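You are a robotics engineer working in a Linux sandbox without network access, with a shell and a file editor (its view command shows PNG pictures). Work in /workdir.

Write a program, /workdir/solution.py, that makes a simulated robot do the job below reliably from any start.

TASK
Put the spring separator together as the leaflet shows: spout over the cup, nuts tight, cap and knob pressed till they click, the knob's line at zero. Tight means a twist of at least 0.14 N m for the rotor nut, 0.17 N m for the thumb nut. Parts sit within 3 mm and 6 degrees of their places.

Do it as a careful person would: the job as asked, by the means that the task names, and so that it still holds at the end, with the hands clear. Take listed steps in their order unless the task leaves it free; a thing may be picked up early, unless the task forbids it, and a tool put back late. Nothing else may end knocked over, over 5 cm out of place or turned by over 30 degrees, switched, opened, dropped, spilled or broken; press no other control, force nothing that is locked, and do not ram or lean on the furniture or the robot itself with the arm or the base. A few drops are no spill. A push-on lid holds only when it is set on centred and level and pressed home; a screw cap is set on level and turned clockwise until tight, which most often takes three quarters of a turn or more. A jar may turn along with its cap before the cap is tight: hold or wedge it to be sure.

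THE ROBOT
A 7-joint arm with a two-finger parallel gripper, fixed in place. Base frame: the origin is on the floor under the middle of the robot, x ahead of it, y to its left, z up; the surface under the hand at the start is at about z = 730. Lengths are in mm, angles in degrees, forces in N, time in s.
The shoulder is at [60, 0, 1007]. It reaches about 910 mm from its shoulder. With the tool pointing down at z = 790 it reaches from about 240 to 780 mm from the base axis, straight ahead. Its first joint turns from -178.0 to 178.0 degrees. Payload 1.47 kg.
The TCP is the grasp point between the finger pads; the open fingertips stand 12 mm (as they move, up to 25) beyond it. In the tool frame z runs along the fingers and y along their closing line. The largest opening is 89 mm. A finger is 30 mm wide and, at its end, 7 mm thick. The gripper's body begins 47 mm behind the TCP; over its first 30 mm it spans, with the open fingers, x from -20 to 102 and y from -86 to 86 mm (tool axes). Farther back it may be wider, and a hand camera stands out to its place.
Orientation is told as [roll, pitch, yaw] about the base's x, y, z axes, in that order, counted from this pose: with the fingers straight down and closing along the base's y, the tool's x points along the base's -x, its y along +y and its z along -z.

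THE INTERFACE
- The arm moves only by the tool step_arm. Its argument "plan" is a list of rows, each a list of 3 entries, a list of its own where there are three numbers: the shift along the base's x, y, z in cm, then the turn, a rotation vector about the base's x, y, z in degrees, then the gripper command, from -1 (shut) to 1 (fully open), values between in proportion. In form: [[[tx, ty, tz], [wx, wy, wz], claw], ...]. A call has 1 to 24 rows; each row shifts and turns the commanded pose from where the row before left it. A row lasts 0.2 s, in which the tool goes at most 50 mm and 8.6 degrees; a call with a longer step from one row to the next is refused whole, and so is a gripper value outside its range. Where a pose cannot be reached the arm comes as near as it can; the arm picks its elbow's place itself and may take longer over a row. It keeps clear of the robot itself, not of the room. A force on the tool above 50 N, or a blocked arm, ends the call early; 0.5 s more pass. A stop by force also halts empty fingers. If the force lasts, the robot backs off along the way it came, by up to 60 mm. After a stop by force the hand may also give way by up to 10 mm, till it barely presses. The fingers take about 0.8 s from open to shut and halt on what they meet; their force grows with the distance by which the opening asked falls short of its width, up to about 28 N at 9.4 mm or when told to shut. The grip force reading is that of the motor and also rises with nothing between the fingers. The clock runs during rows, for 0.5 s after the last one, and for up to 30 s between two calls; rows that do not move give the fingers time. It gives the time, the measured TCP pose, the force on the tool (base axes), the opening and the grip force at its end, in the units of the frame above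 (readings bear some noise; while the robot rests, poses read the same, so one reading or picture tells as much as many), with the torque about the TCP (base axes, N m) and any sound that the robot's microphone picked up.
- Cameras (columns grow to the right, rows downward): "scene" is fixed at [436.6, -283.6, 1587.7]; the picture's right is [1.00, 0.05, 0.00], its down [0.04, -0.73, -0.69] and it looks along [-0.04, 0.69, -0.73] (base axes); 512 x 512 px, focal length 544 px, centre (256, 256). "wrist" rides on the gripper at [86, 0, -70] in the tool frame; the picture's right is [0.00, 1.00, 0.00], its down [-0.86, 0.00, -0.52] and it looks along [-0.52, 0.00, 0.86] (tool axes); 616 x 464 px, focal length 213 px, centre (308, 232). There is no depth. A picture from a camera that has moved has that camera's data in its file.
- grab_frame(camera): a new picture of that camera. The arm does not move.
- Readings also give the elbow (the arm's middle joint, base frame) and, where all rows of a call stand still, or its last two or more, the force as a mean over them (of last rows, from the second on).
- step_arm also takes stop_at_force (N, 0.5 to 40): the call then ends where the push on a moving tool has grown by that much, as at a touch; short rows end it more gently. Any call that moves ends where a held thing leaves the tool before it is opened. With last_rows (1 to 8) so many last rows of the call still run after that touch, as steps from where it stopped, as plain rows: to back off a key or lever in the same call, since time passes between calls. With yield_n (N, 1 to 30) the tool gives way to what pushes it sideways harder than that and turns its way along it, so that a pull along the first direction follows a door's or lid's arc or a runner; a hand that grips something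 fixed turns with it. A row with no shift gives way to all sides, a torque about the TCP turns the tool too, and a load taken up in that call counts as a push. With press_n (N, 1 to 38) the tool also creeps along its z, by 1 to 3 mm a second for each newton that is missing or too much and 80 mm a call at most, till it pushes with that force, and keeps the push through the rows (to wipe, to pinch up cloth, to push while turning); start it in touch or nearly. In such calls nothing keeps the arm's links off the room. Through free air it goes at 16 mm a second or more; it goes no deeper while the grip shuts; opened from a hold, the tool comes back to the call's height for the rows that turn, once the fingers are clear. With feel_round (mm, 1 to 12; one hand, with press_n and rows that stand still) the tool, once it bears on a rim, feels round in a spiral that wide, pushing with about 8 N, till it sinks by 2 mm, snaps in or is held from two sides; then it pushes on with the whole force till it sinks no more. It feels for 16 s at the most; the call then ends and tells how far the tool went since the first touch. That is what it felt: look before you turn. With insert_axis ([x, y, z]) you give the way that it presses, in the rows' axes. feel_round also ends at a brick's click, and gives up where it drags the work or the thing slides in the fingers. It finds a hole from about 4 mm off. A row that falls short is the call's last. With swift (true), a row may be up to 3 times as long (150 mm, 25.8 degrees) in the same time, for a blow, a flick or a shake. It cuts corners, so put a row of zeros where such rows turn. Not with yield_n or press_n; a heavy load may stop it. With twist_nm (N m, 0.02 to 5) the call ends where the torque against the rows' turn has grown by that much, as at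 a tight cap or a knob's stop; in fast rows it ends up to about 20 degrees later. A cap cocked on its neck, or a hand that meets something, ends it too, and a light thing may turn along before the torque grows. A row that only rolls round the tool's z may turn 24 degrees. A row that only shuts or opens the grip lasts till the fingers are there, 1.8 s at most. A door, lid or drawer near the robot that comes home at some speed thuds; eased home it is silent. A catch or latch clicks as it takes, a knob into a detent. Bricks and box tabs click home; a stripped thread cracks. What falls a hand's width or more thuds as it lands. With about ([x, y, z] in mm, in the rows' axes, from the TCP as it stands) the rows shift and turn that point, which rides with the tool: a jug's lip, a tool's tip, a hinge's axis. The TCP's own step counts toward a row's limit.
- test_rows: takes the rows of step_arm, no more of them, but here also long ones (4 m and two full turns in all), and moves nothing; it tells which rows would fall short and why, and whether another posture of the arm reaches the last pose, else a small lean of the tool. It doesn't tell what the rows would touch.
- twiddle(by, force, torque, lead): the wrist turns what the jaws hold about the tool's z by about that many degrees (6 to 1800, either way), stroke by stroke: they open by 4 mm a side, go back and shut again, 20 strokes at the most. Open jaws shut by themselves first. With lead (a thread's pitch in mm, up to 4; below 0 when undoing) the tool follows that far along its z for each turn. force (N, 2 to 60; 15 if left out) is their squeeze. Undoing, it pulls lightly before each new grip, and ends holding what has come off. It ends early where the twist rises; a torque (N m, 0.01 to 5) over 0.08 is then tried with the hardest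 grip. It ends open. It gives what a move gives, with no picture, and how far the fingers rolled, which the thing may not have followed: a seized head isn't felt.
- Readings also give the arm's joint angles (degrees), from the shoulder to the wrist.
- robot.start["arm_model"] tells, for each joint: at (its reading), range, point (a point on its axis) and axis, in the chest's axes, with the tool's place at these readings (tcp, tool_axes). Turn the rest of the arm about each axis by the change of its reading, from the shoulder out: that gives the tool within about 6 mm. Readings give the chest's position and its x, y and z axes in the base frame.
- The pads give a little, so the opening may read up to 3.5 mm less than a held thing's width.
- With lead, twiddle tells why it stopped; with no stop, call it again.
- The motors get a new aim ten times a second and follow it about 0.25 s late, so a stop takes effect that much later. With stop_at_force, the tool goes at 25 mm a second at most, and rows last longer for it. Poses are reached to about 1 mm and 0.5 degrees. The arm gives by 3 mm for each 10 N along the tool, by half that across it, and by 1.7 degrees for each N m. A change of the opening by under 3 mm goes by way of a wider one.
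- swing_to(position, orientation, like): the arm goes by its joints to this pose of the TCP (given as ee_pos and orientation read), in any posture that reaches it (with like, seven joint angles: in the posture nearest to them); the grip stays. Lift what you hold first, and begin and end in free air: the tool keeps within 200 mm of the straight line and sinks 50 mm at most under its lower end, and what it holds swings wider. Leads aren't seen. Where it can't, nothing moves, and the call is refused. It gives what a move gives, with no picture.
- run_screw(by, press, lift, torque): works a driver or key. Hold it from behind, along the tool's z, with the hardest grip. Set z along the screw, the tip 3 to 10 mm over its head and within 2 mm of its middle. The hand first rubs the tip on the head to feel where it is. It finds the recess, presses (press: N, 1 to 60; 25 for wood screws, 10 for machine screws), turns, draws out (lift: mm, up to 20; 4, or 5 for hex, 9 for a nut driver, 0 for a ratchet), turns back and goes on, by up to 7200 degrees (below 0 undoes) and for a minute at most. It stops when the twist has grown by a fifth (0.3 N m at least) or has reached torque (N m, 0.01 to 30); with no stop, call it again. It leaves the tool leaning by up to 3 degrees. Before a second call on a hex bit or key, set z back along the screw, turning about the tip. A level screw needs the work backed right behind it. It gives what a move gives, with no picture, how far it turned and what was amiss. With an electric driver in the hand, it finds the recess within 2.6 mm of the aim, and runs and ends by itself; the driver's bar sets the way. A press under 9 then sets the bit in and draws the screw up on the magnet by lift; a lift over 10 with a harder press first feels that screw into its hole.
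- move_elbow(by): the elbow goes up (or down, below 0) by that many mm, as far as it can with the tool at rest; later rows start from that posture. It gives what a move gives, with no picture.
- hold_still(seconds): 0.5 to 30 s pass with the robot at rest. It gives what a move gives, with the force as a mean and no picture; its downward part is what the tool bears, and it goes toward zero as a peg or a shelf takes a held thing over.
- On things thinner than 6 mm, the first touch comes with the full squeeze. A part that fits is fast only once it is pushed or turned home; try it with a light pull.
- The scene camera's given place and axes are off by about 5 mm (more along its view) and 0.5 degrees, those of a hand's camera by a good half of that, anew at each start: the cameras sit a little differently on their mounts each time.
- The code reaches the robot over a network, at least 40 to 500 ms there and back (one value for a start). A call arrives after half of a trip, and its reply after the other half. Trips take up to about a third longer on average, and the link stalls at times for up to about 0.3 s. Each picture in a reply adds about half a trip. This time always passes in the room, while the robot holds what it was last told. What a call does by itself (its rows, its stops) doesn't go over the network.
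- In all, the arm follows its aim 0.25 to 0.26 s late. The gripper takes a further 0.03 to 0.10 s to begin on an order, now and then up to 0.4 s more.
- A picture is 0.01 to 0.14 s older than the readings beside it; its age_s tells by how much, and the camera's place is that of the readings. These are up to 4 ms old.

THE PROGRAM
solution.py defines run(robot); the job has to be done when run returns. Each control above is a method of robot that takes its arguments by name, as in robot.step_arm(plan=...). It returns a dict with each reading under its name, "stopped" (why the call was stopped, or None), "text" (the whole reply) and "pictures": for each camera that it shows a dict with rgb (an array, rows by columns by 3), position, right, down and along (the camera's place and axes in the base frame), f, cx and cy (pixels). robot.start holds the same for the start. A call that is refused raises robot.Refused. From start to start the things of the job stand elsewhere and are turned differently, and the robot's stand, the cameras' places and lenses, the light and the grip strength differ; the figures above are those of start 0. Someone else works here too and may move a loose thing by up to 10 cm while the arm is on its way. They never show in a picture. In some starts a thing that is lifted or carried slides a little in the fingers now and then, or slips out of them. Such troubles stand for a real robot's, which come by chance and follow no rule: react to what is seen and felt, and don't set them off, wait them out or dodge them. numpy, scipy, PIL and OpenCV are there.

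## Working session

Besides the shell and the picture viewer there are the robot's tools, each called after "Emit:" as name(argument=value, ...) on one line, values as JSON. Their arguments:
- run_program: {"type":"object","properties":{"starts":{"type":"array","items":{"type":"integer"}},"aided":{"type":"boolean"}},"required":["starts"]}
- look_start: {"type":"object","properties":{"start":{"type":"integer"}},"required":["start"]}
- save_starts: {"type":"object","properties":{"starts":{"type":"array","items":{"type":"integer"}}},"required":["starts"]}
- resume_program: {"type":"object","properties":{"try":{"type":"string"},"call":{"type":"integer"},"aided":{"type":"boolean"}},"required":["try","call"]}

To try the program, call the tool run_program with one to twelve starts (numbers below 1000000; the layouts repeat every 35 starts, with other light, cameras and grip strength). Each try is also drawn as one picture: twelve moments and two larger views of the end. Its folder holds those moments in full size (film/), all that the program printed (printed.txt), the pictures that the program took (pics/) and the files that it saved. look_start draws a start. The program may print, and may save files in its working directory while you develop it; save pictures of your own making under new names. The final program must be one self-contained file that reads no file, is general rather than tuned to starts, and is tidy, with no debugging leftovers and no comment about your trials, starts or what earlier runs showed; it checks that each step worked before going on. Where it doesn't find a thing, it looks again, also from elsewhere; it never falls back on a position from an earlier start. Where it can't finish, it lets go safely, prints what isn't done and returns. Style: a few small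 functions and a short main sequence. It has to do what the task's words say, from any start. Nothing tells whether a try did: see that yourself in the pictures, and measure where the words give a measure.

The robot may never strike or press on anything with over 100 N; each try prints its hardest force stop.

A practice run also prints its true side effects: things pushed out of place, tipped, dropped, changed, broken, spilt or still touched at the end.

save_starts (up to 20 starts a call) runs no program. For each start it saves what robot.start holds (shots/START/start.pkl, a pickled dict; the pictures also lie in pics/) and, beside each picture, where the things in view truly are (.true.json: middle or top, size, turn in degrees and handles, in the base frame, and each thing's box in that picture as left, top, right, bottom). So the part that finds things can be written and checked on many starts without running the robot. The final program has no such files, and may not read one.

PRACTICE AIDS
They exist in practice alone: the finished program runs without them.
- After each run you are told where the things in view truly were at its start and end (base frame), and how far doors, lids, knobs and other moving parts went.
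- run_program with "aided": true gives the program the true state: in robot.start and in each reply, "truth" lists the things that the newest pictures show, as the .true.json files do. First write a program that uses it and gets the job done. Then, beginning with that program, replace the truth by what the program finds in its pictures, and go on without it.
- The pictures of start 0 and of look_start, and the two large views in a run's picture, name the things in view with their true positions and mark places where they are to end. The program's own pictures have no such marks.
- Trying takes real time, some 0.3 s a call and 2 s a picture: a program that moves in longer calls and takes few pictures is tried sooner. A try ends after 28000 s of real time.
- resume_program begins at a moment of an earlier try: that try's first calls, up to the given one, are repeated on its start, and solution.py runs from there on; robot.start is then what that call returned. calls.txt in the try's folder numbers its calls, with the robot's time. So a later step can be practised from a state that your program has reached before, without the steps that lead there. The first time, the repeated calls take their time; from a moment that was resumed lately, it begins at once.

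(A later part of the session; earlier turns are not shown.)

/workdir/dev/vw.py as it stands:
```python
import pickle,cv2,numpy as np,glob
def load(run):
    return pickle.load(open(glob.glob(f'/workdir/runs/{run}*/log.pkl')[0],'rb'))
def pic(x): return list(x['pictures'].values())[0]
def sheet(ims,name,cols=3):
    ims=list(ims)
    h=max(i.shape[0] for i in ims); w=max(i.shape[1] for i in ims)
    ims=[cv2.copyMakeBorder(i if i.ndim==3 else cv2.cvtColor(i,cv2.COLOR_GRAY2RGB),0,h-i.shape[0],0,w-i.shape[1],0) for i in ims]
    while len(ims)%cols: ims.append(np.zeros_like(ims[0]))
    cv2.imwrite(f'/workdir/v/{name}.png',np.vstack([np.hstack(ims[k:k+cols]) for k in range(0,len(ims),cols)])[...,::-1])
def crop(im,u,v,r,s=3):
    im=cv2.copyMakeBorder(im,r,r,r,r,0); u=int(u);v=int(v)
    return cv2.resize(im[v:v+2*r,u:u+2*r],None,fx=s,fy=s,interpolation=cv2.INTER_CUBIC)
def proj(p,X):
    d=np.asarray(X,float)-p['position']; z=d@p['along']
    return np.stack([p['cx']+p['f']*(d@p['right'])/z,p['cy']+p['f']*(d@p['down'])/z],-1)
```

```bash
cd /workdir; cat src/h_handling.py
```

```text
# ---------------------------------------------------------------- handling one part

HOPS = [(1.2 * x, y, 0) for x, y in sorted(
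    ((0.9 * (i + j % 2 / 2), 0.8 * j) for i in range(-4, 5) for j in range(-2, 3)), key=lambda p: np.hypot(p[0], 1.4 * p[1]))][:27]


@dataclass
class Held:
    """A part between the fingers; hold is the tool's pose in the part's frame."""
    part: Part
    grip: Grip
    hold: np.ndarray


def sight_part(bench, part, view):
    spread = (1.5, 1.5, 0, 0, 0, 3) if part.kind is PADDLE else loose_spread(part.kind, 3)
    found = fit(part.kind.shape, part.pose, [view], spread, screens=bench.shapes(part))
    dbg('see', part.kind.name, (inv(part.pose) @ found.pose)[:2, 3], yaw_of(inv(part.pose) @ found.pose), found.score, part.score, found.points)
    if found.score < 0.4 * part.score:
        raise Trouble("it is not where it was")
    part.pose = found.pose


def shut_on(arm, bench, grip):
    arm.open_to(0)
    dbg('gap', arm.gap, grip.width)
    if not -2.5 < arm.gap - grip.width < 3:
        bench.misses.append(arm.tool)
        raise Trouble("the fingers missed it")


def grasp(arm, bench, part, move):
    """Comes down on the part, looking twice on the way, and shuts the fingers on it."""
    kind, grip = part.kind, move.grip
    bench.strike_off(part)
    arm.open_to(grip.width + grip.spare)
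    travel(arm, bench, raised(part.pose @ move.hold, kind.top + 20))
    for height in (kind.top - grip.low + 10, 0):
        sight_part(bench, part, arm.look())
        target = raised(part.pose @ move.hold, height)
        if not arm.approach(target) and arm.tool[2, 3] > target[2, 3] + 2:
            bench.misses.append(arm.tool)
            raise Trouble("the hand touched something on its way to it")
    shut_on(arm, bench, grip)
    view = arm.look()
    hold = inv(part.pose) @ view.tool
    held = Held(part, grip, hold @ pose(Y * (inv(hold) @ move.hold)[1, 3]))
    if grip.side:
        refit_hold(held, view, (0.5, 0.5, 0.5, 1.5, 1.5, 5))
    follow_turn(held, view)
    return held


def follow_turn(held, view, screens=()):
    """Follows a part that has turned about its own axis between the pads."""
    if held.part.kind in (KNOB, ROTOR, LID):
        starts = [view.tool @ inv(held.hold) @ upright(0, 0, 0, angle) for angle in (0, -5, 5, -10, 10)]
        found = best_fit(held.part.kind.shape, starts, [view], (0.5, 0.5, 0, 0, 0, 3), screens=screens)
        dbg('turned', yaw_of(inv(starts[0]) @ found.pose), found.score)
        held.hold = inv(found.pose) @ view.tool


def refit_hold(held, view, spread, screens=(), drops=(0,)):
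    """Fits the held part's pose; spread is given at the pads, along and about the tool's axes."""
    starts = [raised(view.tool @ inv(held.hold), -drop) for drop in drops]
    found = best_fit(held.part.kind.shape, starts, [view], spread, blurs=(3, 2, 1, 0.7), screens=screens,
                     frame=view.tool @ pose(UP * (fingertip(held.grip.width) - 5)))
    dbg('refit', (inv(view.tool) @ found.pose)[:3, 3] - inv(held.hold)[:3, 3], rotation_between(inv(held.hold), inv(view.tool) @ found.pose), found.score, found.points)
    held.hold = inv(found.pose) @ view.tool


def watch_hold(arm, held, view, screens):
    """Checks that the part is still held and follows it if it has slid.

    One picture tells little along the line of sight, so that is left alone unless a slide shows across it.
    """
    kind = held.part.kind
    if arm.gap < held.grip.width - 2.7:
        raise Trouble("it has slipped out")
    believed = view.tool @ inv(held.hold)
    sight = carry_points(believed, UP * kind.looks.height) - view.camera[:3, 3]
    sight, closing = sight / norm(sight), view.tool[:3, 1]
    across = np.cross(closing, sight) / norm(np.cross(closing, sight))
    frame = pose(carry_points(view.tool, UP * (fingertip(held.grip.width) - 5)), np.c_[across, np.cross(sight, across), sight])
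    found = fit(kind.shape, believed, [view], (4, 0.5, 0, 0, 0, 0), (3, 2, 1, 0.7), screens, frame)
    slide = norm(found.pose[:3, 3] - believed[:3, 3])
    dbg('slide', (inv(frame) @ found.pose @ inv(believed) @ frame)[:2, 3], found.score, found.points)
    if kind is not PADDLE and slide < 1:
        held.hold = inv(found.pose) @ view.tool
    if slide > 1 or held.grip.side:
        refit_hold(held, view, (3, 0.5, 3, 0.5 + bool(held.grip.side), 3, 2 * (kind.ways < 24)), screens,
                   drops=np.arange(0, kind.top - held.grip.low - 2, 5))
    follow_turn(held, view, screens)


def lift(arm):
    if not arm.approach(raised(arm.aim, 12), force=10):
        raise Trouble("it did not come up")


def bring_over(arm, bench, held, goal, height):
    """Carries the part to that height above the goal, which is given in the base's frame."""
    lift(arm)
    carry(arm, bench, held, raised(bench.base @ goal @ held.hold, height + 20))
    arm.snapped = False
    for above in (8, 2):
        view = arm.look()
        watch_hold(arm, held, view, bench.shapes(held.part))
        dbg_truth(arm, bench, held)
        if not track_base(bench, view, [(held.part.kind.shape, view.tool @ inv(held.hold))]):
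            raise Trouble("the base is not where it was")
        if not arm.approach(raised(bench.base @ goal @ held.hold, height + above)):
            raise Trouble("it touched something on its way down")


def lower(arm, target, deeper=5):
    """Goes gently down till it touches, or to that much below the target; tells how far above it the hand came to rest."""
    while arm.aim[2, 3] > target[2, 3] - deeper + 2:
        if not arm.approach(raised(target, max(arm.aim[2, 3] - target[2, 3] - 24, -deeper)), speed=6, force=3.5):
            break
    return arm.tool[2, 3] - target[2, 3]


def insert(arm, held, goal, play):
    """Lowers the held part till it is at the goal, or till it is held from several sides.

    Where the part bears on a rim, it hops round and wriggles till it goes in.
    """
    aim, rim, knocks, across = goal, np.inf, 0, turn(UP, yaw_of(goal @ held.hold))
    while knocks < 3:
        height = lower(arm, aim @ held.hold)
        dbg('lowered', height, (inv(goal @ held.hold) @ arm.tool)[:2, 3])
        if height < play:
            return
        if height < rim - 1.5:
            rim, middle, hops, knocks = height, aim, zip(HOPS, cycle((1, -1, 0))), 0
        hop, way = next(hops, (None, 0))
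        if hop is None:
            raise Trouble("it does not go in")
        aim = pose(across @ hop) @ middle @ upright(0, 0, 0, way * held.part.kind.wriggle)
        arm.follow([raised(arm.aim, 1.5), raised(aim @ held.hold, height + 1.5)], speed=10)
        knocks += norm(arm.reading["contact_force"][:2]) > 3.5


def press_home(arm, grip, target):
    """Presses the part down till it snaps; before each harder try the fingers take a fresh hold at the target."""
    for force in (14, 22, 30):
        if not arm.snapped:
            arm.approach(raised(arm.aim, -3 - 0.3 * force), speed=4, force=force)
        if arm.snapped:
            return
        arm.open_to(grip.width + grip.spare)
        arm.follow([target], speed=20)
        arm.open_to(0)
    raise Trouble("it does not snap home")


def let_go(arm, grip):
    arm.open_to(grip.width + grip.spare)
    arm.approach(raised(arm.aim, 35))


def fit_at_seat(bench, part, views):
    """Fits the part to what stands on its seat or is caught above it."""
    starts = [raised(part.pose, height) for height in (0, 4, 8, part.kind.sink)]
    spread = (0.7, 0.7, 3, 0, 0, 0) if part.kind is PADDLE else (0.7, 0.7, 3, 1, 1, 8 * (part.kind.ways < 24))
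    found = best_fit(part.kind.shape, starts, views, spread, screens=bench.shapes(part))
    dbg('SEATED', part.kind.name, (inv(part.pose) @ found.pose)[:3, 3], yaw_of(inv(part.pose) @ found.pose), tilt_of(found.pose), found.score, part.score, found.points)
    return found


def sits_right(part, found):
    off = inv(part.pose) @ found.pose
    return (found.points > 10 and found.score > 0.45 * part.score
            and norm(off[:3, 3]) < 2.9 and max(tilt_of(off), abs(yaw_of(off))) < 4)


def look_at_seat(arm, bench, part):
    return [look_at(arm, bench, carry_points(inv(bench.base), part.pose[:3, 3]), 120, twist, 0) for twist in (60, -60)]


def check_seated(arm, bench, part):
    """Makes sure that the part is where it was put; in doubt, looks from two more sides."""
    views = [arm.look()]
    dbg_truth(arm, bench, part)
    if not sits_right(part, fit_at_seat(bench, part, views)):
        if not sits_right(part, fit_at_seat(bench, part, views + look_at_seat(arm, bench, part))):
            raise Trouble("it does not sit right")
    if part.kind.snap and not arm.snapped:
        raise Trouble("it has come off again")


# ---------------------------------------------------------------- nuts

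STROKE = 240
SNUG, AMPLE = 0.12, 0.25


class Nut:
    """A held nut on its thread; the hand swings round it, clockwise as the angle falls.

    left is how far the nut is still above its seat, going by the turns made.
    """

    def __init__(self, arm, move, left, obstacles):
        self.arm, self.grip, self.axis, self.left = arm, move.grip, move.goal[:3, 3], left
        self.home = self.start = move.goal @ move.hold
        high, low = (self.limit(way, obstacles) for way in (1, -1))
        self.last = max(low, min(0, high - STROKE, -STROKE / 2 - arm.twist(self.home)))
        self.first = min(high, self.last + STROKE)
        self.angle, self.start = 0.0, raised(arm.aim, -left)
        dbg('range', self.first, self.last)

    def tool_at(self, angle, left):
        return pose(self.axis + UP * max(left, -0.3)) @ upright(0, 0, 0, angle) @ pose(-self.axis) @ self.start

    def limit(self, way, obstacles):
        for angle in way * np.arange(0, 300, 5.0):
            T = self.tool_at(angle + 5 * way, 0)
            if not self.arm.reaches(raised(T, self.left), 4) or clearance(T, self.grip.width + 7, obstacles) < 0.5:
                break
        return angle

    def swing(self, angle, step, lead=PITCH, **options):
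        """Swings the hand to the angle by rows of that step, sinking by lead for each turn."""
        before, middle = self.angle, (self.angle + angle) / 2
        turns = np.linspace(0, before - angle, 2 + int(abs(before - angle) / step))[1:]
        free = self.arm.follow([self.tool_at(before - t, self.left - lead * t / 360) for t in turns],
                               spin_rate=(step + 1.5) / ROW_TIME, settle=0, swift=step > 7, **options)
        self.angle = middle + wrap(yaw_of(self.arm.tool) - yaw_of(self.start) - middle)
        self.left -= lead * (before - self.angle) / 360
        return free

    def regrip(self):
        self.arm.open_to(self.grip.width + 7)
        self.start = self.home
        self.swing(self.first, 22, lead=0)
        self.arm.open_to(0)

    def run_down(self, height):
        """Screws on, stroke by stroke, till the nut is at that height or snug."""
        while self.swing(max(self.last, self.angle - 360 * (self.left - height) / PITCH), 15, twist_nm=SNUG):
            if self.left < height + 0.05:
                break
            self.regrip()
        dbg('left', self.left)

    def bears(self, twist):
        """Turns on by small steps; tells whether the nut bore amply more than the twist, or it and the fingers slipped."""
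        twists = [0.0]
        while self.angle - 6 > self.last and len(twists) < (15 if max(twists) > 0.1 else 5):
            self.swing(self.angle - 6, 6.5)
            lever = (self.arm.tool[:3, 3] - self.axis) / 1000
            twists.append(self.arm.reading["wrist_torque"][2] + np.cross(lever, self.arm.reading["contact_force"])[2])
            dbg('twist', twists[-1])
            if min(twists[-2:]) > AMPLE or max(twists) > max(twist + 0.03, twists[-1] + 0.09):
                return True
        return False
```

```bash
cd /workdir; cat src/i_job.py; cat dev/build.sh dev/rec.py dev/common.py dev/full.py dev/up.py dev/s.sh dev/ed.py dev/r1.py
```

```text
# ---------------------------------------------------------------- the job

TRIES = 6


def set_down(arm, bench, held, spot):
    """Stands the held part at a pose on the table."""
    bring_over(arm, bench, held, inv(bench.base) @ spot, held.part.kind.stand + 4)
    arm.held = None
    insert(arm, held, spot, play=3)
    let_go(arm, held.grip)
    bench.loose.append(Part(held.part.kind, spot, held.part.score))


def bring_nearer(arm, bench, part):
    """Moves a part that no one hold can take to its seat to where the hand has more choice."""
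    spots = sorted(bench.free_spots(part),
                   key=lambda spot: abs(norm(spot - arm.shoulder[:2]) - 520) + 0.2 * norm(spot - part.pose[:2, 3]))
    move = plan_move(arm, bench, part, [upright(*spot, TABLE_Z) for spot in spots[:3]], ways=24)
    if move is None:
        bench.strike_off(part)
        raise Trouble("it is out of the hand's reach")
    arm.held = grasp(arm, bench, part, move)
    set_down(arm, bench, arm.held, move.goal)


def turn_over(arm, bench, part):
    """Brings a fallen part one move nearer to standing upright, and looks how it has come to rest."""
    bench.strike_off(part)
    move = plan_turn(arm, bench, part)
    tool = part.pose @ move.hold
    dbg('PLAN turn', part.kind.name, part.tilt, Part(part.kind, move.goal, 0).tilt, tilt_of(tool), tilt_of(move.goal @ move.hold), arm.twist(tool), arm.twist(move.goal @ move.hold), move.grip.width, move.goal[:3, 3])
    arm.open_to(move.grip.width + move.grip.spare)
    travel(arm, bench, raised(tool, 60))
    arm.approach(raised(tool, 14))
    dbg('touch', lower(arm, tool, deeper=1))
    arm.follow([raised(arm.aim, 0.6)], speed=10)
    shut_on(arm, bench, move.grip)
    held = Held(part, move.grip, inv(part.pose) @ arm.tool)
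    lift(arm)
    carry(arm, bench, held, raised(move.goal @ held.hold, 20))
    dbg('touch', lower(arm, move.goal @ held.hold))
    let_go(arm, move.grip)
    if not examine(arm, bench, part.kind, move.goal):
        raise Trouble("it is not where it was set down")


def choose_move(arm, bench, kind, seat):
    """A loose part of this kind and the move that takes it to the seat; the part is stood up or brought nearer first."""
    for _ in range(TRIES):
        parts = sorted((part for part in bench.loose if part.kind is kind), key=lambda part: apart(part.pose, bench.base @ seat) > 4)
        fallen = [part for part in parts if part.tilt > 30]
        if not parts:
            raise Trouble("it is nowhere to be seen")
        if fallen:
            turn_over(arm, bench, fallen[0])
            continue
        for part in parts:
            move = plan_move(arm, bench, part, [bench.base @ seat], kind.ways)
            if move:
                dbg('PLAN', kind.name, tilt_of(move.hold), move.grip.side, yaw_of(move.hold), arm.twist(part.pose @ move.hold), arm.twist(move.goal @ move.hold))
                return part, move
        bring_nearer(arm, bench, parts[0])
    raise Trouble("no hold takes it to its seat")


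def fit_part(arm, bench, kind, seat):
    """Sets a part of this kind on the seat. A nut stops a turn short of it, or it would tip what it clamps."""
    part, move = choose_move(arm, bench, kind, seat)
    goal = inv(bench.base) @ move.goal
    held = arm.held = grasp(arm, bench, part, move)
    if apart(part.pose, move.goal) > 4:
        bring_over(arm, bench, held, goal, kind.sink)
    else:
        arm.approach(raised(move.goal @ held.hold, max(0, part.pose[2, 3] - move.goal[2, 3])))
    move.goal = bench.base @ goal
    insert(arm, held, raised(move.goal, kind.thread + kind.snap), kind.play)
    part.pose, arm.held = raised(move.goal, PITCH * bool(kind.thread)), None
    if kind.snap:
        press_home(arm, move.grip, raised(move.goal @ move.hold, kind.snap))
    if kind.thread:
        Nut(arm, move, kind.thread, bench.obstacles(part)).run_down(PITCH)
    let_go(arm, move.grip)
    check_seated(arm, bench, part)
    bench.built.append(part)


def tighten(arm, bench, kind, seat):
    """Turns the nut on this seat till it is tight."""
    part = min((part for part in bench.built if part.kind is kind), key=lambda part: apart(part.pose, bench.base @ seat))
    move = plan_move(arm, bench, part, [bench.base @ seat], kind.ways)
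    if move is None:
        raise Trouble("it is out of the hand's reach")
    left = part.pose[2, 3] - move.goal[2, 3]
    part.pose = raised(move.goal, left)
    dbg('PLAN tighten', kind.name, tilt_of(move.hold), arm.twist(move.goal @ move.hold))
    grasp(arm, bench, part, move)
    part.pose = move.goal = raised(part.pose, -left)
    nut = Nut(arm, move, left, bench.obstacles(part))
    while nut.left > -4:
        nut.run_down(-4)
        nut.regrip()
        if nut.bears(kind.tight):
            let_go(arm, move.grip)
            return check_seated(arm, bench, part)
    raise Trouble("it does not get tight")


def leaflet_steps():
    """The steps in their order; of two nuts the first is tightened once more after the second."""
    for kind in LEAFLET_ORDER:
        yield from ((fit_part, kind, seat) for seat in kind.seats)
        if kind.thread:
            yield from ((tighten, kind, seat) for seat in kind.seats + kind.seats[:-1])


def clear_hand(arm, bench):
    """Puts back what the hand still holds and lifts it clear."""
    held, arm.held = arm.held, None
    if held and arm.gap > held.grip.width - 2.7:
        arm.approach(raised(arm.aim, held.part.kind.sink), force=10)
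        try:
            return set_down(arm, bench, held, held.part.pose)
        except Trouble:
            lower(arm, raised(arm.aim, -250))
    arm.open_to(arm.gap + 8)
    arm.approach(raised(arm.aim, 35))


def attempt(arm, bench, step, kind, seat):
    """Tries a step, after each mishap with a fresh look at everything; tells whether it worked."""
    for tries in range(TRIES):
        try:
            if tries:
                last_place = arm.tool[:3, 3]
                clear_hand(arm, bench)
                take_stock(arm, bench, [find_base(arm, bench)] + look_round(arm, bench), last_place)
            step(arm, bench, kind, seat)
            return True
        except Trouble as trouble:
            print(f"{kind.name}: {trouble}")
            dbg('TROUBLE', trouble)
    return False


def assemble(arm, bench, steps):
    """Works through the steps, striking off those that are done, and leaves the hand clear."""
    while steps and attempt(arm, bench, *steps[0]):
        steps.pop(0)
        dbg_checkpoint(arm, bench, steps)
    clear_hand(arm, bench)
    look_at(arm, bench, (0, -60, 120))


def run(robot):
    arm, steps = Arm(robot), list(leaflet_steps())
    try:
        bench = survey(arm)
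        dbg_checkpoint(arm, bench, steps)
        assemble(arm, bench, steps)
    except Trouble as trouble:
        print(trouble)
    undone = [f"{'tighten' if step is tighten else 'fit'} the {kind.name}" for step, kind, _ in steps]
    print("not done: " + ", ".join(undone) if undone else "the separator is together")
#!/bin/bash
cd /workdir
if [ -z "$1" ]; then cat src/*.py > solution.py; else cat src/*.py dev/rec.py dev/common.py dev/$1.py > solution.py; fi
python3 -c "import ast;ast.parse(open('/workdir/solution.py').read())"; date


# ---- development recorder
import pickle as _pickle, time as _time, traceback as _tb, builtins as _bi
_LOG = []
_CUT = "; the commanded pose now lies on the row's line, as far along as the tool got"
_OUT = open('dbg.txt', 'w')
def dbg(*a):
    _OUT.write(' '.join(str(np.round(x, 2).tolist()) if isinstance(x, (np.ndarray, float)) else str(x) for x in a) + '\n'); _OUT.flush()
class Rec:
    def __init__(s, robot):
        s.robot, s.start, s.Refused, s.n, s.pics = robot, robot.start, robot.Refused, 0, 0
        s.truth, s.offset = robot.start.get('truth'), 0
    def __getattr__(s, name):
        def call(**kw):
            r = getattr(s.robot, name)(**kw); s.n += 1
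            e = {k: v for k, v in r.items() if k != 'pictures'}
            e.update(call=name, n=s.n, args=kw)
            if r.get('pictures'):
                s.pics += 1; p = list(r['pictures'].values())[0]
                e['pic'] = {**p, 'rgb': cv2.imencode('.jpg', p['rgb'], [cv2.IMWRITE_JPEG_QUALITY, 97, cv2.IMWRITE_JPEG_SAMPLING_FACTOR, cv2.IMWRITE_JPEG_SAMPLING_FACTOR_444])[1]}
                s.truth = r.get('truth')
                dbg(f'   #{s.n} picture')
            elif name != 'test_rows':
                known = ('time_s','ee_pos','orientation','contact_force','mean force','wrist_torque','finger_gap','grasp_force','joint angles','elbow','joints allow','chest')
                extra = ' | '.join(l for l in r['text'].split('\n') if not l.startswith(known))
                o = {k: (v if not isinstance(v, float) else round(v, 2)) for k, v in kw.items() if k not in ('plan', 'position', 'orientation', 'like')}
                dbg(f"   #{s.n} {name if name != 'step_arm' else len(kw['plan'])} {o or ''} t{r['time_s']} p{r['ee_pos']} y{r['orientation'][2]:.0f} F{r.get('mean force', r['contact_force'])} M{r['wrist_torque']} g{r['finger_gap']}/{r['grasp_force']} j3={r['joint angles'][2]:.0f} {extra.replace('the force on the tool changed by as much as was asked','FORCE').replace(_CUT,'')}")
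            _LOG.append(e)
            return r
        return call
def recorded(main):
    def run(robot):
        t = _time.time()
        try:
            main(Rec(robot))
        except Exception:
            print(_tb.format_exc()[-900:]); dbg(_tb.format_exc())
        _pickle.dump(_LOG, open('rec.pkl', 'wb'))
        dbg('real', _time.time() - t, 'cpu', _time.process_time())
    return run
NAMES={'speed knob':KNOB,'catch cup':CUP,'spacer ring':SPACER,'rotor':ROTOR,'rotor nut':ROTOR_NUT,'rotor paddle':PADDLE,'liner ring':LINER,'separator drum':DRUM,'drum lid':LID,'thumb nut':THUMB_NUT,'hopper':HOPPER,'hopper cap':CAP}
def true_pose(t):
    T=upright(*t['centre'][:2],t['foot_top_z'][0],t['yaw'])
    if t['name']=='separator drum': T=T@pose((0,21.5,0))
    return T
def dbg_truth(arm,bench,x):
    held=isinstance(x,Held); part=x.part if held else x
    P=arm.tool@inv(x.hold) if held else part.pose
    c=[t for t in (arm.robot.truth or []) if NAMES.get(t['name']) is part.kind]
    if c:
        t=min(c,key=lambda t:norm(true_pose(t)[:3,3]-P[:3,3])); T=true_pose(t)
        F=turn(UP,-yaw_of(arm.tool)) if held else inv(bench.base)[:3,:3]
        dbg('   truth-belief' if held else '   TRUTH-seat',F@(T[:3,3]-P[:3,3]),'yaw',round(wrap(t['yaw']-yaw_of(P),360/part.kind.ways),1) if part.kind.ways<24 else '','tilt',t['tilt'],round(tilt_of(P),1))
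def dbg_checkpoint(arm,bench,steps):
    pk=lambda L:[(LEAFLET_ORDER.index(p.kind),p.pose,p.score) for p in L]
    k=len(list(leaflet_steps()))-len(steps)
    dbg('CHECKPOINT',k,'call',arm.robot.n+arm.robot.offset,'t',arm.reading['time_s'])
    _pickle.dump(dict(n=arm.robot.n+arm.robot.offset,base=bench.base,mount=arm.mount,claw=arm.claw,step=k,loose=pk(bench.loose),built=pk(bench.built),leaflet=bench.leaflet,stands=bench.stands,fix=[T for _,T in bench.fixtures],model=arm.robot.start['arm_model']),open(f'state_{k}.pkl','wb'))
def restore(robot,path):
    s=_pickle.load(open(path,'rb')); robot.start.setdefault('arm_model',s['model']); robot.offset=s['n']
    arm=Arm(robot); arm.mount,arm.claw=s['mount'],s['claw']; bench=Bench(s['base'])
    un=lambda L:[Part(LEAFLET_ORDER[k],T,d) for k,T,d in L]
    bench.loose=un(s['loose']); bench.leaflet,bench.stands=s['leaflet'],s['stands']
    bench.fixtures=[(PADDLE_REST,T) for T in s['fix']]; steps=list(leaflet_steps())
    if 'step' in s: bench.built=un(s['built']); return arm,bench,steps[s['step']:]
    done=[x for x in steps if x[0] is fit_part][:s['done']]
    bench.built=[Part(k,bench.base@seat,.5) for _,k,seat in done]
    nxt=[i for i,x in enumerate(steps) if x[0] is fit_part][s['done']]
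    return arm,bench,steps[nxt:]
def dbg_lie(arm,part):
    c=[t for t in (arm.robot.truth or []) if NAMES.get(t['name']) is part.kind]
    if c:
        t=min(c,key=lambda t:norm(t['centre']-part.middle))
        dbg('   TRUTH-lie',np.array(t['centre'])-part.middle,'tilt',t['tilt'],round(part.tilt),'yaw',t['yaw'],round(yaw_of(part.pose)))
run=recorded(run)
def topple(robot,arm,bench,part,rng):
    move=plan_move(arm,bench,part,[part.pose],24)
    if not move: return
    held=grasp(arm,bench,part,move)
    sites=list(islice(turning_sites(arm,bench,Part(part.kind,bench.base@upright(rng.uniform(-250,150),-150,0),0),bench.obstacles()),6))
    site=sites[rng.integers(len(sites))]
    lift(arm)
    T=arm.within_reach(tool_pose(site[:3,3]+UP*(rng.choice([40,55,75])+part.kind.radius),yaw_of(site)+rng.uniform(-60,60),rng.choice([-35,50,62])))
    carry(arm,bench,held,T); arm.follow([T],speed=100)
    arm.open_to(arm.gap+14); arm.step([STILL]*3)
    return arm.tool[:3,3]
def main(robot):
    arm=Arm(robot); bench=survey(arm); dbg_checkpoint(arm,bench,list(leaflet_steps()))
    rng=np.random.default_rng(int(abs(bench.base[:2,3]).sum()*1000))
    for kind in [PADDLE]+[KINDS[k] for k in rng.permutation(len(KINDS))[:COUNT]]:
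        try:
            dbg('TOPPLE',kind.name); place=topple(robot,arm,bench,[p for p in bench.loose if p.kind is kind][0],rng)
        except (Trouble,IndexError) as e:
            dbg('TOPPLE FAILED',e); place=arm.tool[:3,3]
        if place is None: continue
        for tries in range(3):
            try:
                clear_hand(arm,bench); take_stock(arm,bench,[find_base(arm,bench)]+look_round(arm,bench),place)
                if kind in bench.missing(): raise Trouble('not found')
                for _ in range(5):
                    fallen=[p for p in bench.loose if p.kind is kind and p.tilt>30]
                    if not fallen: break
                    turn_over(arm,bench,fallen[0])
                dbg('RESULT',kind.name,'fallen' if fallen else 'up',arm.reading['time_s']); break
            except Trouble as e:
                dbg('TROUBLE',e); place=arm.tool[:3,3]
        if bench.missing(): break
    clear_hand(arm,bench); look_at(arm,bench,(0,-60,120))
KINDS=(PADDLE,THUMB_NUT,ROTOR_NUT,KNOB,SPACER,CUP,HOPPER,CAP); COUNT=3
run=recorded(main)
#!/bin/bash
# summary of a run: s.sh 012_start0 [from-regex] [to-regex]
grep -v "^   #\|^identify\|^base\|^gap\|^calib" /workdir/runs/$1/dbg.txt | awk -v a="${2:-.}" -v b="${3:-NEVER}" '$0~a{p=1} p&&$0~b{print;exit} p' | sed 's/, /,/g; s/   truth-belief/TB/; s/lowered/L/; s/CHECKPOINT/CP/' | awk '{ if ($1=="PLAN"||$1=="TROUBLE"||$1=="SEATED") printf "\n"; printf "%s | ", $0 } END {print ""}'

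def sub(path,*pairs):
    p='/workdir/src/'+path; s=open(p).read()
    for a,b in zip(pairs[::2],pairs[1::2]):
        assert a in s,(path,a); s=s.replace(a,b)
    open(p,'w').write(s)
def cut(path,a,b,new):
    p='/workdir/src/'+path; s=open(p).read(); i=s.index(a); j=s.index(b,i) if b else len(s)
    open(p,'w').write(s[:i]+new+s[j:])
def main(robot):
    arm,bench,steps=restore(robot,'/workdir/runs/012_start2/state_4.pkl')
    assemble(arm,bench,steps[:3])
run=recorded(main)
```

```bash
cd /workdir; ls runs | tail -20; ls -la runs/018_start0 runs/018_start12; grep -v "^   #\|^identify\|^base\|^gap" runs/018_start12/dbg.txt | sed 's/, /,/g' | cut -c1-170 | head -150
```

```text
015_start20
015_start21
015_start22
016_start0
017_start10
017_start23
017_start24
017_start25
017_start26
017_start27
017_start28
017_start29
017_start30
017_start31
017_start32
017_start33
018_start0
018_start12
018_start24
018_start3
runs/018_start0:
total 2884
drwxr-xr-x  4 agent agent    4096 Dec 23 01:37 .
drwxr-xr-x 72 agent agent    4096 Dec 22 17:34 ..
-rw-r--r--  1 agent agent  282460 Jan  1  1970 calls.txt
-rw-r--r--  1 agent agent 1569429 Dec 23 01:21 dbg.txt
drwxr-xr-x  2 agent agent    4096 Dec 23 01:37 film
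-rw-r--r--  1 agent agent  947732 Jan  1  1970 film.png
drwxr-xr-x  2 agent agent   12288 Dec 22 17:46 pics
-rw-r--r--  1 agent agent       0 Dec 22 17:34 printed.txt
-rw-r--r--  1 agent agent   81850 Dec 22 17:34 solution.py
-rw-r--r--  1 agent agent   35526 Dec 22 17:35 state_0.pkl

runs/018_start12:
total 13424
drwxr-xr-x  4 agent agent     4096 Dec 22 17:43 .
drwxr-xr-x 72 agent agent     4096 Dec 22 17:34 ..
-rw-r--r--  1 agent agent     9300 Jan  1  1970 calls.txt
-rw-r--r--  1 agent agent    74240 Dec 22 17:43 dbg.txt
drwxr-xr-x  2 agent agent     4096 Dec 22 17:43 film
-rw-r--r--  1 agent agent  1224916 Jan  1  1970 film.png
drwxr-xr-x  2 agent agent    12288 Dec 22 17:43 pics
-rw-r--r--  1 agent agent        0 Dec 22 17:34 printed.txt
-rw-r--r--  1 agent agent 12281048 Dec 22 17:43 rec.pkl
-rw-r--r--  1 agent agent    81850 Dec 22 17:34 solution.py
-rw-r--r--  1 agent agent    35526 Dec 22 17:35 state_0.pkl
calib [704.97,184.52,730.0] -89.95 0.58 [0.13,-0.64,0.91] [-0.08,-0.11,-0.0]
CHECKPOINT 0 call 29 t 57.7
TOPPLE paddle
see paddle [0.19,-0.4] 0.68 0.59 0.55 51
see paddle [0.16,0.13] 0.47 0.72 0.55 49
there cup 0.27 0.57 0.56 0.98
there hopper 0.21 0.66 0.65 0.53
there rotor nut 0.3 0.62 0.62 0.98
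there paddle 0.17 0.54 0.5 0.97
there paddle 0.33 0.55 0.49 0.89
there paddle 0.39 0.54 0.48 0.84
there lid 0.12 0.61 0.62 0.99
there cap 0.11 0.56 0.54 1.0
there rotor 0.39 0.69 0.71 0.99
there liner 0.32 0.47 0.48 0.99
there drum 0.18 0.27 0.24 0.99
there knob 0.15 0.72 0.72 0.92
there spacer 0.42 0.67 0.67 0.96
there thumb nut 0.3 0.69 0.7 1.0
there thumb nut 0.4 0.71 0.68 0.97
EXAMINE paddle 74 [1.0,0.0,0.0,501.46,0.0,1.0,0.0,197.85,0.0,0.0,1.0,730.1,0.0,0.0,0.0,1.0]
RECOGNISED paddle [504.47,195.84,738.37] 88.71 -0.55 0.66 0.78
   TRUTH-lie [-0.47,0.16,0.63] tilt 90 89 yaw -118.0 -54
PLAN turn paddle 88.71 0.0 32.0 56.71 124.8 -51.86 4.07 [500.0,200.0,730.0]
touch 0.8
touch 0.3
EXAMINE paddle 107 [-0.9,-0.44,-0.0,500.0,0.44,-0.9,-0.0,200.0,-0.0,-0.0,1.0,730.0,0.0,0.0,0.0,1.0]
RECOGNISED paddle [499.5,199.19,743.9] 0.0 0.0 0.62 0.87
   TRUTH-lie [-0.5,0.81,0.1] tilt 180 0 yaw -25.0 155
RESULT paddle up 241.7
TOPPLE cup
see cup [-0.17,-0.04] 0.0 0.6 0.56 150
see cup [0.39,0.04] 0.0 0.63 0.56 154
there hopper 0.41 0.68 0.65 0.0
there rotor nut 0.0 0.0 0.62 0.0
there paddle 0.66 0.49 0.5 0.89
there paddle 0.34 0.5 0.49 0.79
there paddle 0.14 0.5 0.48 0.67
there lid 0.0 0.0 0.62 0.46
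there cap 0.34 0.58 0.54 0.97
there rotor 0.0 0.0 0.71 0.93
there liner 0.0 0.0 0.48 0.38
there drum 0.0 0.0 0.24 0.96
there knob 0.55 0.68 0.72 0.94
there spacer 0.2 0.66 0.67 0.68
there thumb nut 0.0 0.0 0.7 0.19
there thumb nut 0.5 0.75 0.68 0.99
there paddle 0.21 0.64 0.62 0.79
EXAMINE cup 162 [1.0,0.0,0.0,488.14,0.0,1.0,0.0,140.27,0.0,0.0,1.0,730.0,0.0,0.0,0.0,1.0]
RECOGNISED cup [488.18,139.99,750.0] 0.0 0.0 0.58 0.71
   TRUTH-lie [-0.18,1.01,0.0] tilt 0 0 yaw 49.0 -1
EXAMINE rotor 179 [0.41,-0.91,0.0,436.25,0.91,0.41,0.0,-4.61,0.0,0.0,1.0,730.0,0.0,0.0,0.0,1.0]
RECOGNISED rotor [430.89,-3.93,741.86] 26.15 -19.23 0.0 0.98
   TRUTH-lie [175.11,354.93,1.14] tilt 0 26 yaw -69.0 59
EXAMINE rotor_nut 199 [1.0,0.0,0.0,711.11,0.0,1.0,0.0,-123.24,0.0,0.0,1.0,745.0,0.0,0.0,0.0,1.0]
RECOGNISED rotor nut [704.23,-99.49,753.32] 90.26 11.4 0.25 0.41
   TRUTH-lie [-253.23,550.49,-12.32] tilt 0 90 yaw 88.0 -90
EXAMINE liner 217 [1.0,0.0,0.0,386.31,0.0,1.0,0.0,242.52,0.0,0.0,1.0,730.0,0.0,0.0,0.0,1.0]
RECOGNISED liner [389.12,237.94,750.0] 0.0 0.0 0.15 0.95
   TRUTH-lie [159.88,252.06,0.0] tilt 0 0 yaw 155.0 0
EXAMINE lid 236 [-0.86,-0.5,0.0,683.92,0.5,-0.86,0.0,18.13,0.0,0.0,1.0,730.0,0.0,0.0,0.0,1.0]
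RECOGNISED lid [685.34,18.37,747.6] 36.76 -23.14 0.0 0.46
   TRUTH-lie [186.66,-117.37,-3.6] tilt 0 37 yaw -177.0 159
EXAMINE thumb_nut 252 [1.0,0.0,0.0,672.06,0.0,1.0,0.0,17.33,0.0,0.0,1.0,748.0,0.0,0.0,0.0,1.0]
RECOGNISED thumb nut [689.13,-13.3,738.0] 0.0 0.0 0.57 0.97
   TRUTH-lie [57.87,59.3,0.0] tilt 0 0 yaw 155.0 0
EXAMINE thumb_nut 269 [1.0,0.0,0.0,739.53,0.0,1.0,0.0,156.09,0.0,0.0,1.0,726.0,0.0,0.0,0.0,1.0]
RECOGNISED thumb nut [739.53,156.09,738.0] 0.0 0.0 0.0 0.3
   TRUTH-lie [7.47,-110.09,0.0] tilt 0 0 yaw 155.0 0
EXAMINE thumb_nut 285 [1.0,0.0,0.0,628.43,0.0,1.0,0.0,28.85,0.0,0.0,1.0,726.0,0.0,0.0,0.0,1.0]
RECOGNISED thumb nut [627.35,45.19,738.0] 0.0 0.0 0.62 0.95
   TRUTH-lie [-0.35,0.81,0.0] tilt 0 0 yaw -81.0 0
EXAMINE thumb_nut 302 [1.0,0.0,0.0,716.47,0.0,1.0,0.0,-64.68,0.0,0.0,1.0,736.0,0.0,0.0,0.0,1.0]
RECOGNISED thumb nut [697.35,-80.33,751.75] 71.46 9.36 0.18 0.17
   TRUTH-lie [49.65,126.33,-13.75] tilt 0 71 yaw 155.0 39
EXAMINE hopper 318 [1.0,0.0,0.0,707.66,0.0,1.0,0.0,-82.78,0.0,0.0,1.0,730.0,0.0,0.0,0.0,1.0]
RECOGNISED hopper [715.78,-99.16,781.08] 156.96 16.2 0.35 0.72
   TRUTH-lie [3.22,-2.84,-25.08] tilt 0 157 yaw -97.0 2
EXAMINE rotor 371 [0.93,-0.37,0.0,606.44,0.37,0.93,0.0,350.29,0.0,0.0,1.0,730.0,0.0,0.0,0.0,1.0]
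RECOGNISED rotor [606.43,350.22,743.0] 0.0 0.0 0.71 0.93
   TRUTH-lie [-0.43,0.78,0.0] tilt 0 0 yaw -69.0 21
EXAMINE liner 394 [1.0,0.0,0.0,549.05,0.0,1.0,0.0,489.01,0.0,0.0,1.0,730.0,0.0,0.0,0.0,1.0]
RECOGNISED liner [549.09,488.87,750.0] 0.0 0.0 0.52 0.99
   TRUTH-lie [-0.09,1.13,0.0] tilt 0 0 yaw 155.0 0
EXAMINE lid 417 [1.0,-0.06,0.0,871.62,0.06,1.0,0.0,-99.71,0.0,0.0,1.0,730.0,0.0,0.0,0.0,1.0]
RECOGNISED lid [871.89,-99.48,744.21] 0.08 5.61 0.63 0.98
   TRUTH-lie [0.11,0.48,-0.21] tilt 0 0 yaw -177.0 3
EXAMINE thumb_nut 433 [1.0,0.0,0.0,746.51,0.0,1.0,0.0,45.37,0.0,0.0,1.0,730.0,0.0,0.0,0.0,1.0]
RECOGNISED thumb nut [746.88,45.17,738.0] 0.0 0.0 0.77 0.99
   TRUTH-lie [0.12,0.83,0.0] tilt 0 0 yaw 155.0 0
RESULT cup up 652.6
real 527.21 cpu 81.08
```

```bash
cd /workdir; cat dev/lib.py dev/py dev/drops.py | head -120
```

```text
import glob,pickle,json,sys
def dbg(*a): pass
dbg_truth=dbg_checkpoint=dbg_lie=dbg
exec(''.join(open(f).read() for f in sorted(glob.glob('/workdir/src/*.py'))))
from vw import sheet,crop,load,pic
def truth(i):
    t={}
    for c in ['scene','wrist']:
        for x in json.load(open(f'/workdir/shots/{i%35}/pics/000_{c}.true.json'))['things']: t[(x['name'],tuple(x['centre']))]=x
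    return list(t.values())
def overlay(view,items,s=1,screens=()):
    im=cv2.resize(view.image.astype(np.uint8),None,fx=s,fy=s,interpolation=cv2.INTER_CUBIC)
    for sh,T in items:
        P,n=visible_edges(sh,T,view,view.camera,screens)
        for p in view.pixels(carry_points(T,P)): cv2.circle(im,tuple(((p+.5)*s*16-8).astype(int)),int(8*max(1,s*.5)),(0,255,0),-1,cv2.LINE_AA,4)
    return im
def rec(run):
    L=pickle.load(open(glob.glob(f'/workdir/runs/{run}*/rec.pkl')[0],'rb'))
    for e in L:
        if 'pic' in e: e['pic']['rgb']=cv2.imdecode(e['pic']['rgb'],1)
    return L
def views_of(L,mount=np.eye(4)):
    V=[];gap=89.
    for e in L:
        gap=e.get('finger_gap',gap)
        if 'pic' in e:
            v=View(e['pic'],mount,gap if e['args']['camera']=='wrist' else None); v.n=e['n']; v.truth=e.get('truth'); V.append(v)
    return V
def state(run,k): return pickle.load(open(glob.glob(f'/workdir/runs/{run}*/state_{k}.pkl')[0],'rb'))
#!/bin/bash
cd /workdir/dev; PYTHONPATH=/workdir/dev:$PYTHONPATH exec python3 "$@"
from plan_test import *
import os,re
def drop_data(i):
    run=f'015_start{i}'; L=rec(run); s=state(run,0); V=views_of(L,s['mount'])
    lines=open(f'/workdir/runs/{run}/dbg.txt').read().split('\n')
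    r=[int(l.split()[1]) for l in lines if l.startswith('ROUND')][0]
    cl=[(' '.join(l.split()[1:-1]),int(l.split()[-1])) for l in lines if l.startswith('CLOSE')]
    rnd=[v for v in V if r<v.n<=cl[0][1]]
    close=[(name,[v for v in V if v.n>n][:3]) for name,n in cl]
    T={}
    for v in V:
        if v.n>r:
            for t in v.truth: T[(t['name'],tuple(t['centre']))]=t
    return s,rnd,close,[t for t in T.values() if t['name'] in NAMES]
DROPS=(10,12,13,14,15,16,17,18,19,20,21,22)
if __name__=='__main__':
    ims=[]
    for i in DROPS:
        s,rnd,close,T=drop_data(i)
        for t in T:
            if t['tilt']>10 and t['centre'][2]>700:
                c=np.array(t['centre']); vs=min((vs for n,vs in close),key=lambda vs:norm(vs[0].on_level(vs[0].pixels([carry_points(vs[0].tool,UP*120)])[0],740)[:2]-c[:2]))
                print(i,t['name'],t['centre'],t['tilt'],t['yaw'],t['foot_top_z'],t.get('size'))
                for v in vs[:2]:
                    u=v.pixels([c])[0]; r=45 if t['name'] in('hopper','catch cup') else 27
                    im=cv2.resize(crop(v.image.astype(np.uint8),*np.clip(u,0,(615,463)),r,4),(160,160),interpolation=cv2.INTER_AREA)
                    cv2.putText(im,f"{i} {t['name'][-9:]} {t['tilt']}",(2,12),0,.42,(255,0,255),1); ims.append(im)
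    sheet(ims,'a',10)
```

```bash
cd /workdir; awk '/TOPPLE cup/{p=1} p&&/there hopper/{exit} p' runs/018_start12/dbg.txt | cut -c1-330; echo; grep -n "out of reach\|robot's body" runs/017_start*/dbg.txt | cut -c1-50 | awk -F: '{print $1}' | uniq -c
```

```text
TOPPLE cup
   #108 1  t244.9 p[500.7, 199.8, 802.4] y95 F[0.14, -0.12, 0.13] M[-0.03, 0.01, 0.02] g65.7/0.0 j3=-123 
   #109 move_elbow {'by': 100} t245.9 p[500.7, 199.9, 802.4] y95 F[0.0, 0.1, 0.4] M[-0.02, -0.02, 0.04] g65.7/0.0 j3=-125 out of reach, approached as far as the arm can: row 1
   #110 24  t251.2 p[494.6, 122.6, 929.2] y178 F[0.1, 0.5, 0.3] M[-0.03, -0.01, -0.05] g65.7/0.1 j3=-98 
   #111 6  t253.0 p[491.0, 108.6, 929.0] y-165 F[-0.06, 0.19, -0.13] M[-0.02, -0.01, 0.03] g65.7/0.0 j3=-94 
   #112 picture
see cup [-0.17, -0.04] 0.0 0.6 0.56 150
   #113 24 {'stop_at_force': 5} t258.5 p[491.4, 108.0, 811.3] y-165 F[-0.3, -0.6, 0.7] M[0.02, -0.03, -0.02] g65.7/0.1 j3=-103 
   #114 4 {'stop_at_force': 5} t259.9 p[491.9, 108.8, 801.5] y-165 F[-0.15, 0.15, -0.07] M[0.01, 0.0, 0.01] g65.7/0.0 j3=-104 
   #115 picture
see cup [0.39, 0.04] 0.0 0.63 0.56 154
   #116 8 {'stop_at_force': 5} t262.1 p[490.9, 108.6, 776.1] y-165 F[0.15, -0.1, 0.0] M[-0.03, -0.01, 0.0] g65.7/0.0 j3=-107 
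   #117 1  t263.8 p[491.0, 108.6, 776.3] y-165 F[-0.23, -0.16, 1.36] M[0.0, 0.0, -0.02] g54.3/28.3 j3=-107 
gap 54.3 54
   #118 picture
   #119 5 {'stop_at_force': 10} t265.6 p[491.7, 107.9, 788.2] y-165 F[0.08, -0.03, -0.13] M[-0.03, 0.02, -0.01] g54.3/28.4 j3=-106 
   #120 move_elbow {'by': 100} t267.1 p[491.6, 108.5, 788.2] y-165 F[-1.1, -1.1, 0.0] M[0.0, 0.01, -0.01] g54.3/28.0 j3=-145 out of reach, approached as far as the arm can: row 1
   #121 16  t269.4 p[500.2, 171.3, 827.1] y-134 F[0.4, 0.2, -0.7] M[0.0, 0.0, 0.0] g54.3/27.8 j3=-109 out of reach, approached as far as the arm can: row 8 (row 8: joint 1, 6 at its end (1 is at the shoulder); short by 6.0 mm and 3.0 degrees)
   #122 7  t270.2 p[498.7, 171.3, 826.2] y-133 F[-0.4, -0.1, 0.5] M[0.01, -0.01, -0.02] g54.3/27.2 j3=-109 out of reach, approached as far as the arm can: row 1 (row 1: joint 1, 6 at its end (1 is at the shoulder); short by 16.0 mm and 7.0 degrees)
   #123 1  t271.2 p[498.8, 171.4, 826.1] y-133 F[0.12, 0.18, 0.18] M[0.0, -0.02, -0.02] g68.0/0.1 j3=-109 
   #124 3  t272.3 p[498.7, 171.4, 826.1] y-133 F[-0.36, 0.02, 0.02] M[0.01, -0.01, 0.0] g68.0/0.0 j3=-109 
   #125 1  t273.3 p[498.7, 171.4, 826.1] y-133 F[-0.05, 0.07, -0.04] M[0.01, 0.01, 0.01] g76.1/0.0 j3=-109 
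   #126 9 {'stop_at_force': 5} t275.3 p[498.1, 169.6, 856.3] y-133 F[-0.5, -0.7, -0.2] M[0.03, 0.01, 0.0] g76.1/0.0 j3=-111 out of reach, approached as far as the arm can: row 7 (row 7: joint 1, 6 at its end (1 is at the shoulder); short by 6.0 mm and 0.0 degrees)
   #127 move_elbow {'by': 100} t276.1 p[498.0, 169.6, 856.1] y-133 F[-0.2, -0.8, 0.2] M[0.0, 0.02, -0.01] g76.1/0.0 j3=-111 out of reach, approached as far as the arm can: row 1
   #128 16  t276.9 p[496.0, 168.0, 874.6] y-133 F[-0.5, 0.2, 0.2] M[0.03, 0.03, 0.02] g76.1/0.1 j3=-113 out of reach, approached as far as the arm can: row 1 (row 1: joint 1, 6 at its end (1 is at the shoulder); short by 19.0 mm and 0.0 degrees)
   #129 picture
base [-1.18, -0.77] 0.58 0.49 68
base [-0.01, 0.0] -0.0 0.49 68
   #130 move_elbow {'by': 100} t277.9 p[496.0, 168.2, 874.4] y-133 F[1.3, 1.0, -1.0] M[-0.02, 0.0, 0.04] g76.1/0.1 j3=-113 out of reach, approached as far as the arm can: row 1
   #131 16  t278.7 p[495.0, 167.6, 885.2] y-133 F[-0.3, 0.2, 0.1] M[-0.02, 0.03, 0.01] g76.1/0.1 j3=-112 out of reach, approached as far as the arm can: row 1 (row 1: joint 1, 6 at its end (1 is at the shoulder); short by 19.0 mm and 0.0 degrees)
   #132 picture
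   #133 move_elbow {'by': 100} t279.7 p[495.2, 167.5, 885.2] y-133 F[0.3, 0.6, 0.1] M[0.0, -0.01, 0.03] g76.1/0.0 j3=-112 out of reach, approached as far as the arm can: row 1
   #134 16  t280.4 p[494.8, 166.2, 895.9] y-133 F[-0.1, 0.4, 0.6] M[0.03, 0.01, 0.0] g76.1/0.0 j3=-115 out of reach, approached as far as the arm can: row 1 (row 1: joint 1, 6 at its end (1 is at the shoulder); short by 12.0 mm and 0.0 degrees)
   #135 picture
   #136 move_elbow {'by': 100} t281.4 p[494.6, 166.4, 895.8] y-133 F[0.4, -0.3, 0.0] M[-0.01, -0.02, -0.01] g76.1/0.1 j3=-115 out of reach, approached as far as the arm can: row 1
   #137 15  t282.2 p[493.3, 165.2, 907.8] y-134 F[-0.1, -0.1, 0.1] M[0.01, 0.0, -0.01] g76.1/0.1 j3=-116 out of reach, approached as far as the arm can: row 1 (row 1: joint 1, 6 at its end (1 is at the shoulder); short by 25.0 mm and 0.0 degrees)
   #138 picture
   #139 move_elbow {'by': 100} t283.2 p[493.3, 165.3, 907.7] y-133 F[-0.2, -0.4, -0.6] M[0.02, -0.01, 0.0] g76.1/0.1 j3=-116 out of reach, approached as far as the arm can: row 1
   #140 15  t284.0 p[491.7, 164.1, 918.9] y-133 F[-0.3, 0.0, -0.1] M[0.06, -0.01, 0.02] g76.1/0.1 j3=-117 out of reach, approached as far as the arm can: row 1 (row 1: joint 1, 6, 7 at its end (1 is at the shoulder); short by 13.0 mm and 0.0 degrees)
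   #141 picture
   #142 move_elbow {'by': 100} t284.9 p[491.9, 164.3, 919.3] y-133 F[0.3, -1.1, 0.7] M[0.03, 0.0, 0.0] g76.1/0.1 j3=-117 out of reach, approached as far as the arm can: row 1
   #143 15  t288.5 p[458.0, -65.9, 937.0] y170 F[-0.35, -0.34, -0.15] M[-0.02, -0.02, -0.05] g76.1/0.1 j3=-89 
   #144 picture

      9 runs/017_start10/dbg.txt
     18 runs/017_start23/dbg.txt
     30 runs/017_start24/dbg.txt
     11 runs/017_start25/dbg.txt
     18 runs/017_start26/dbg.txt
     15 runs/017_start27/dbg.txt
     17 runs/017_start28/dbg.txt
     21 runs/017_start29/dbg.txt
     10 runs/017_start30/dbg.txt
     33 runs/017_start31/dbg.txt
     17 runs/017_start32/dbg.txt
      9 runs/017_start33/dbg.txt
```

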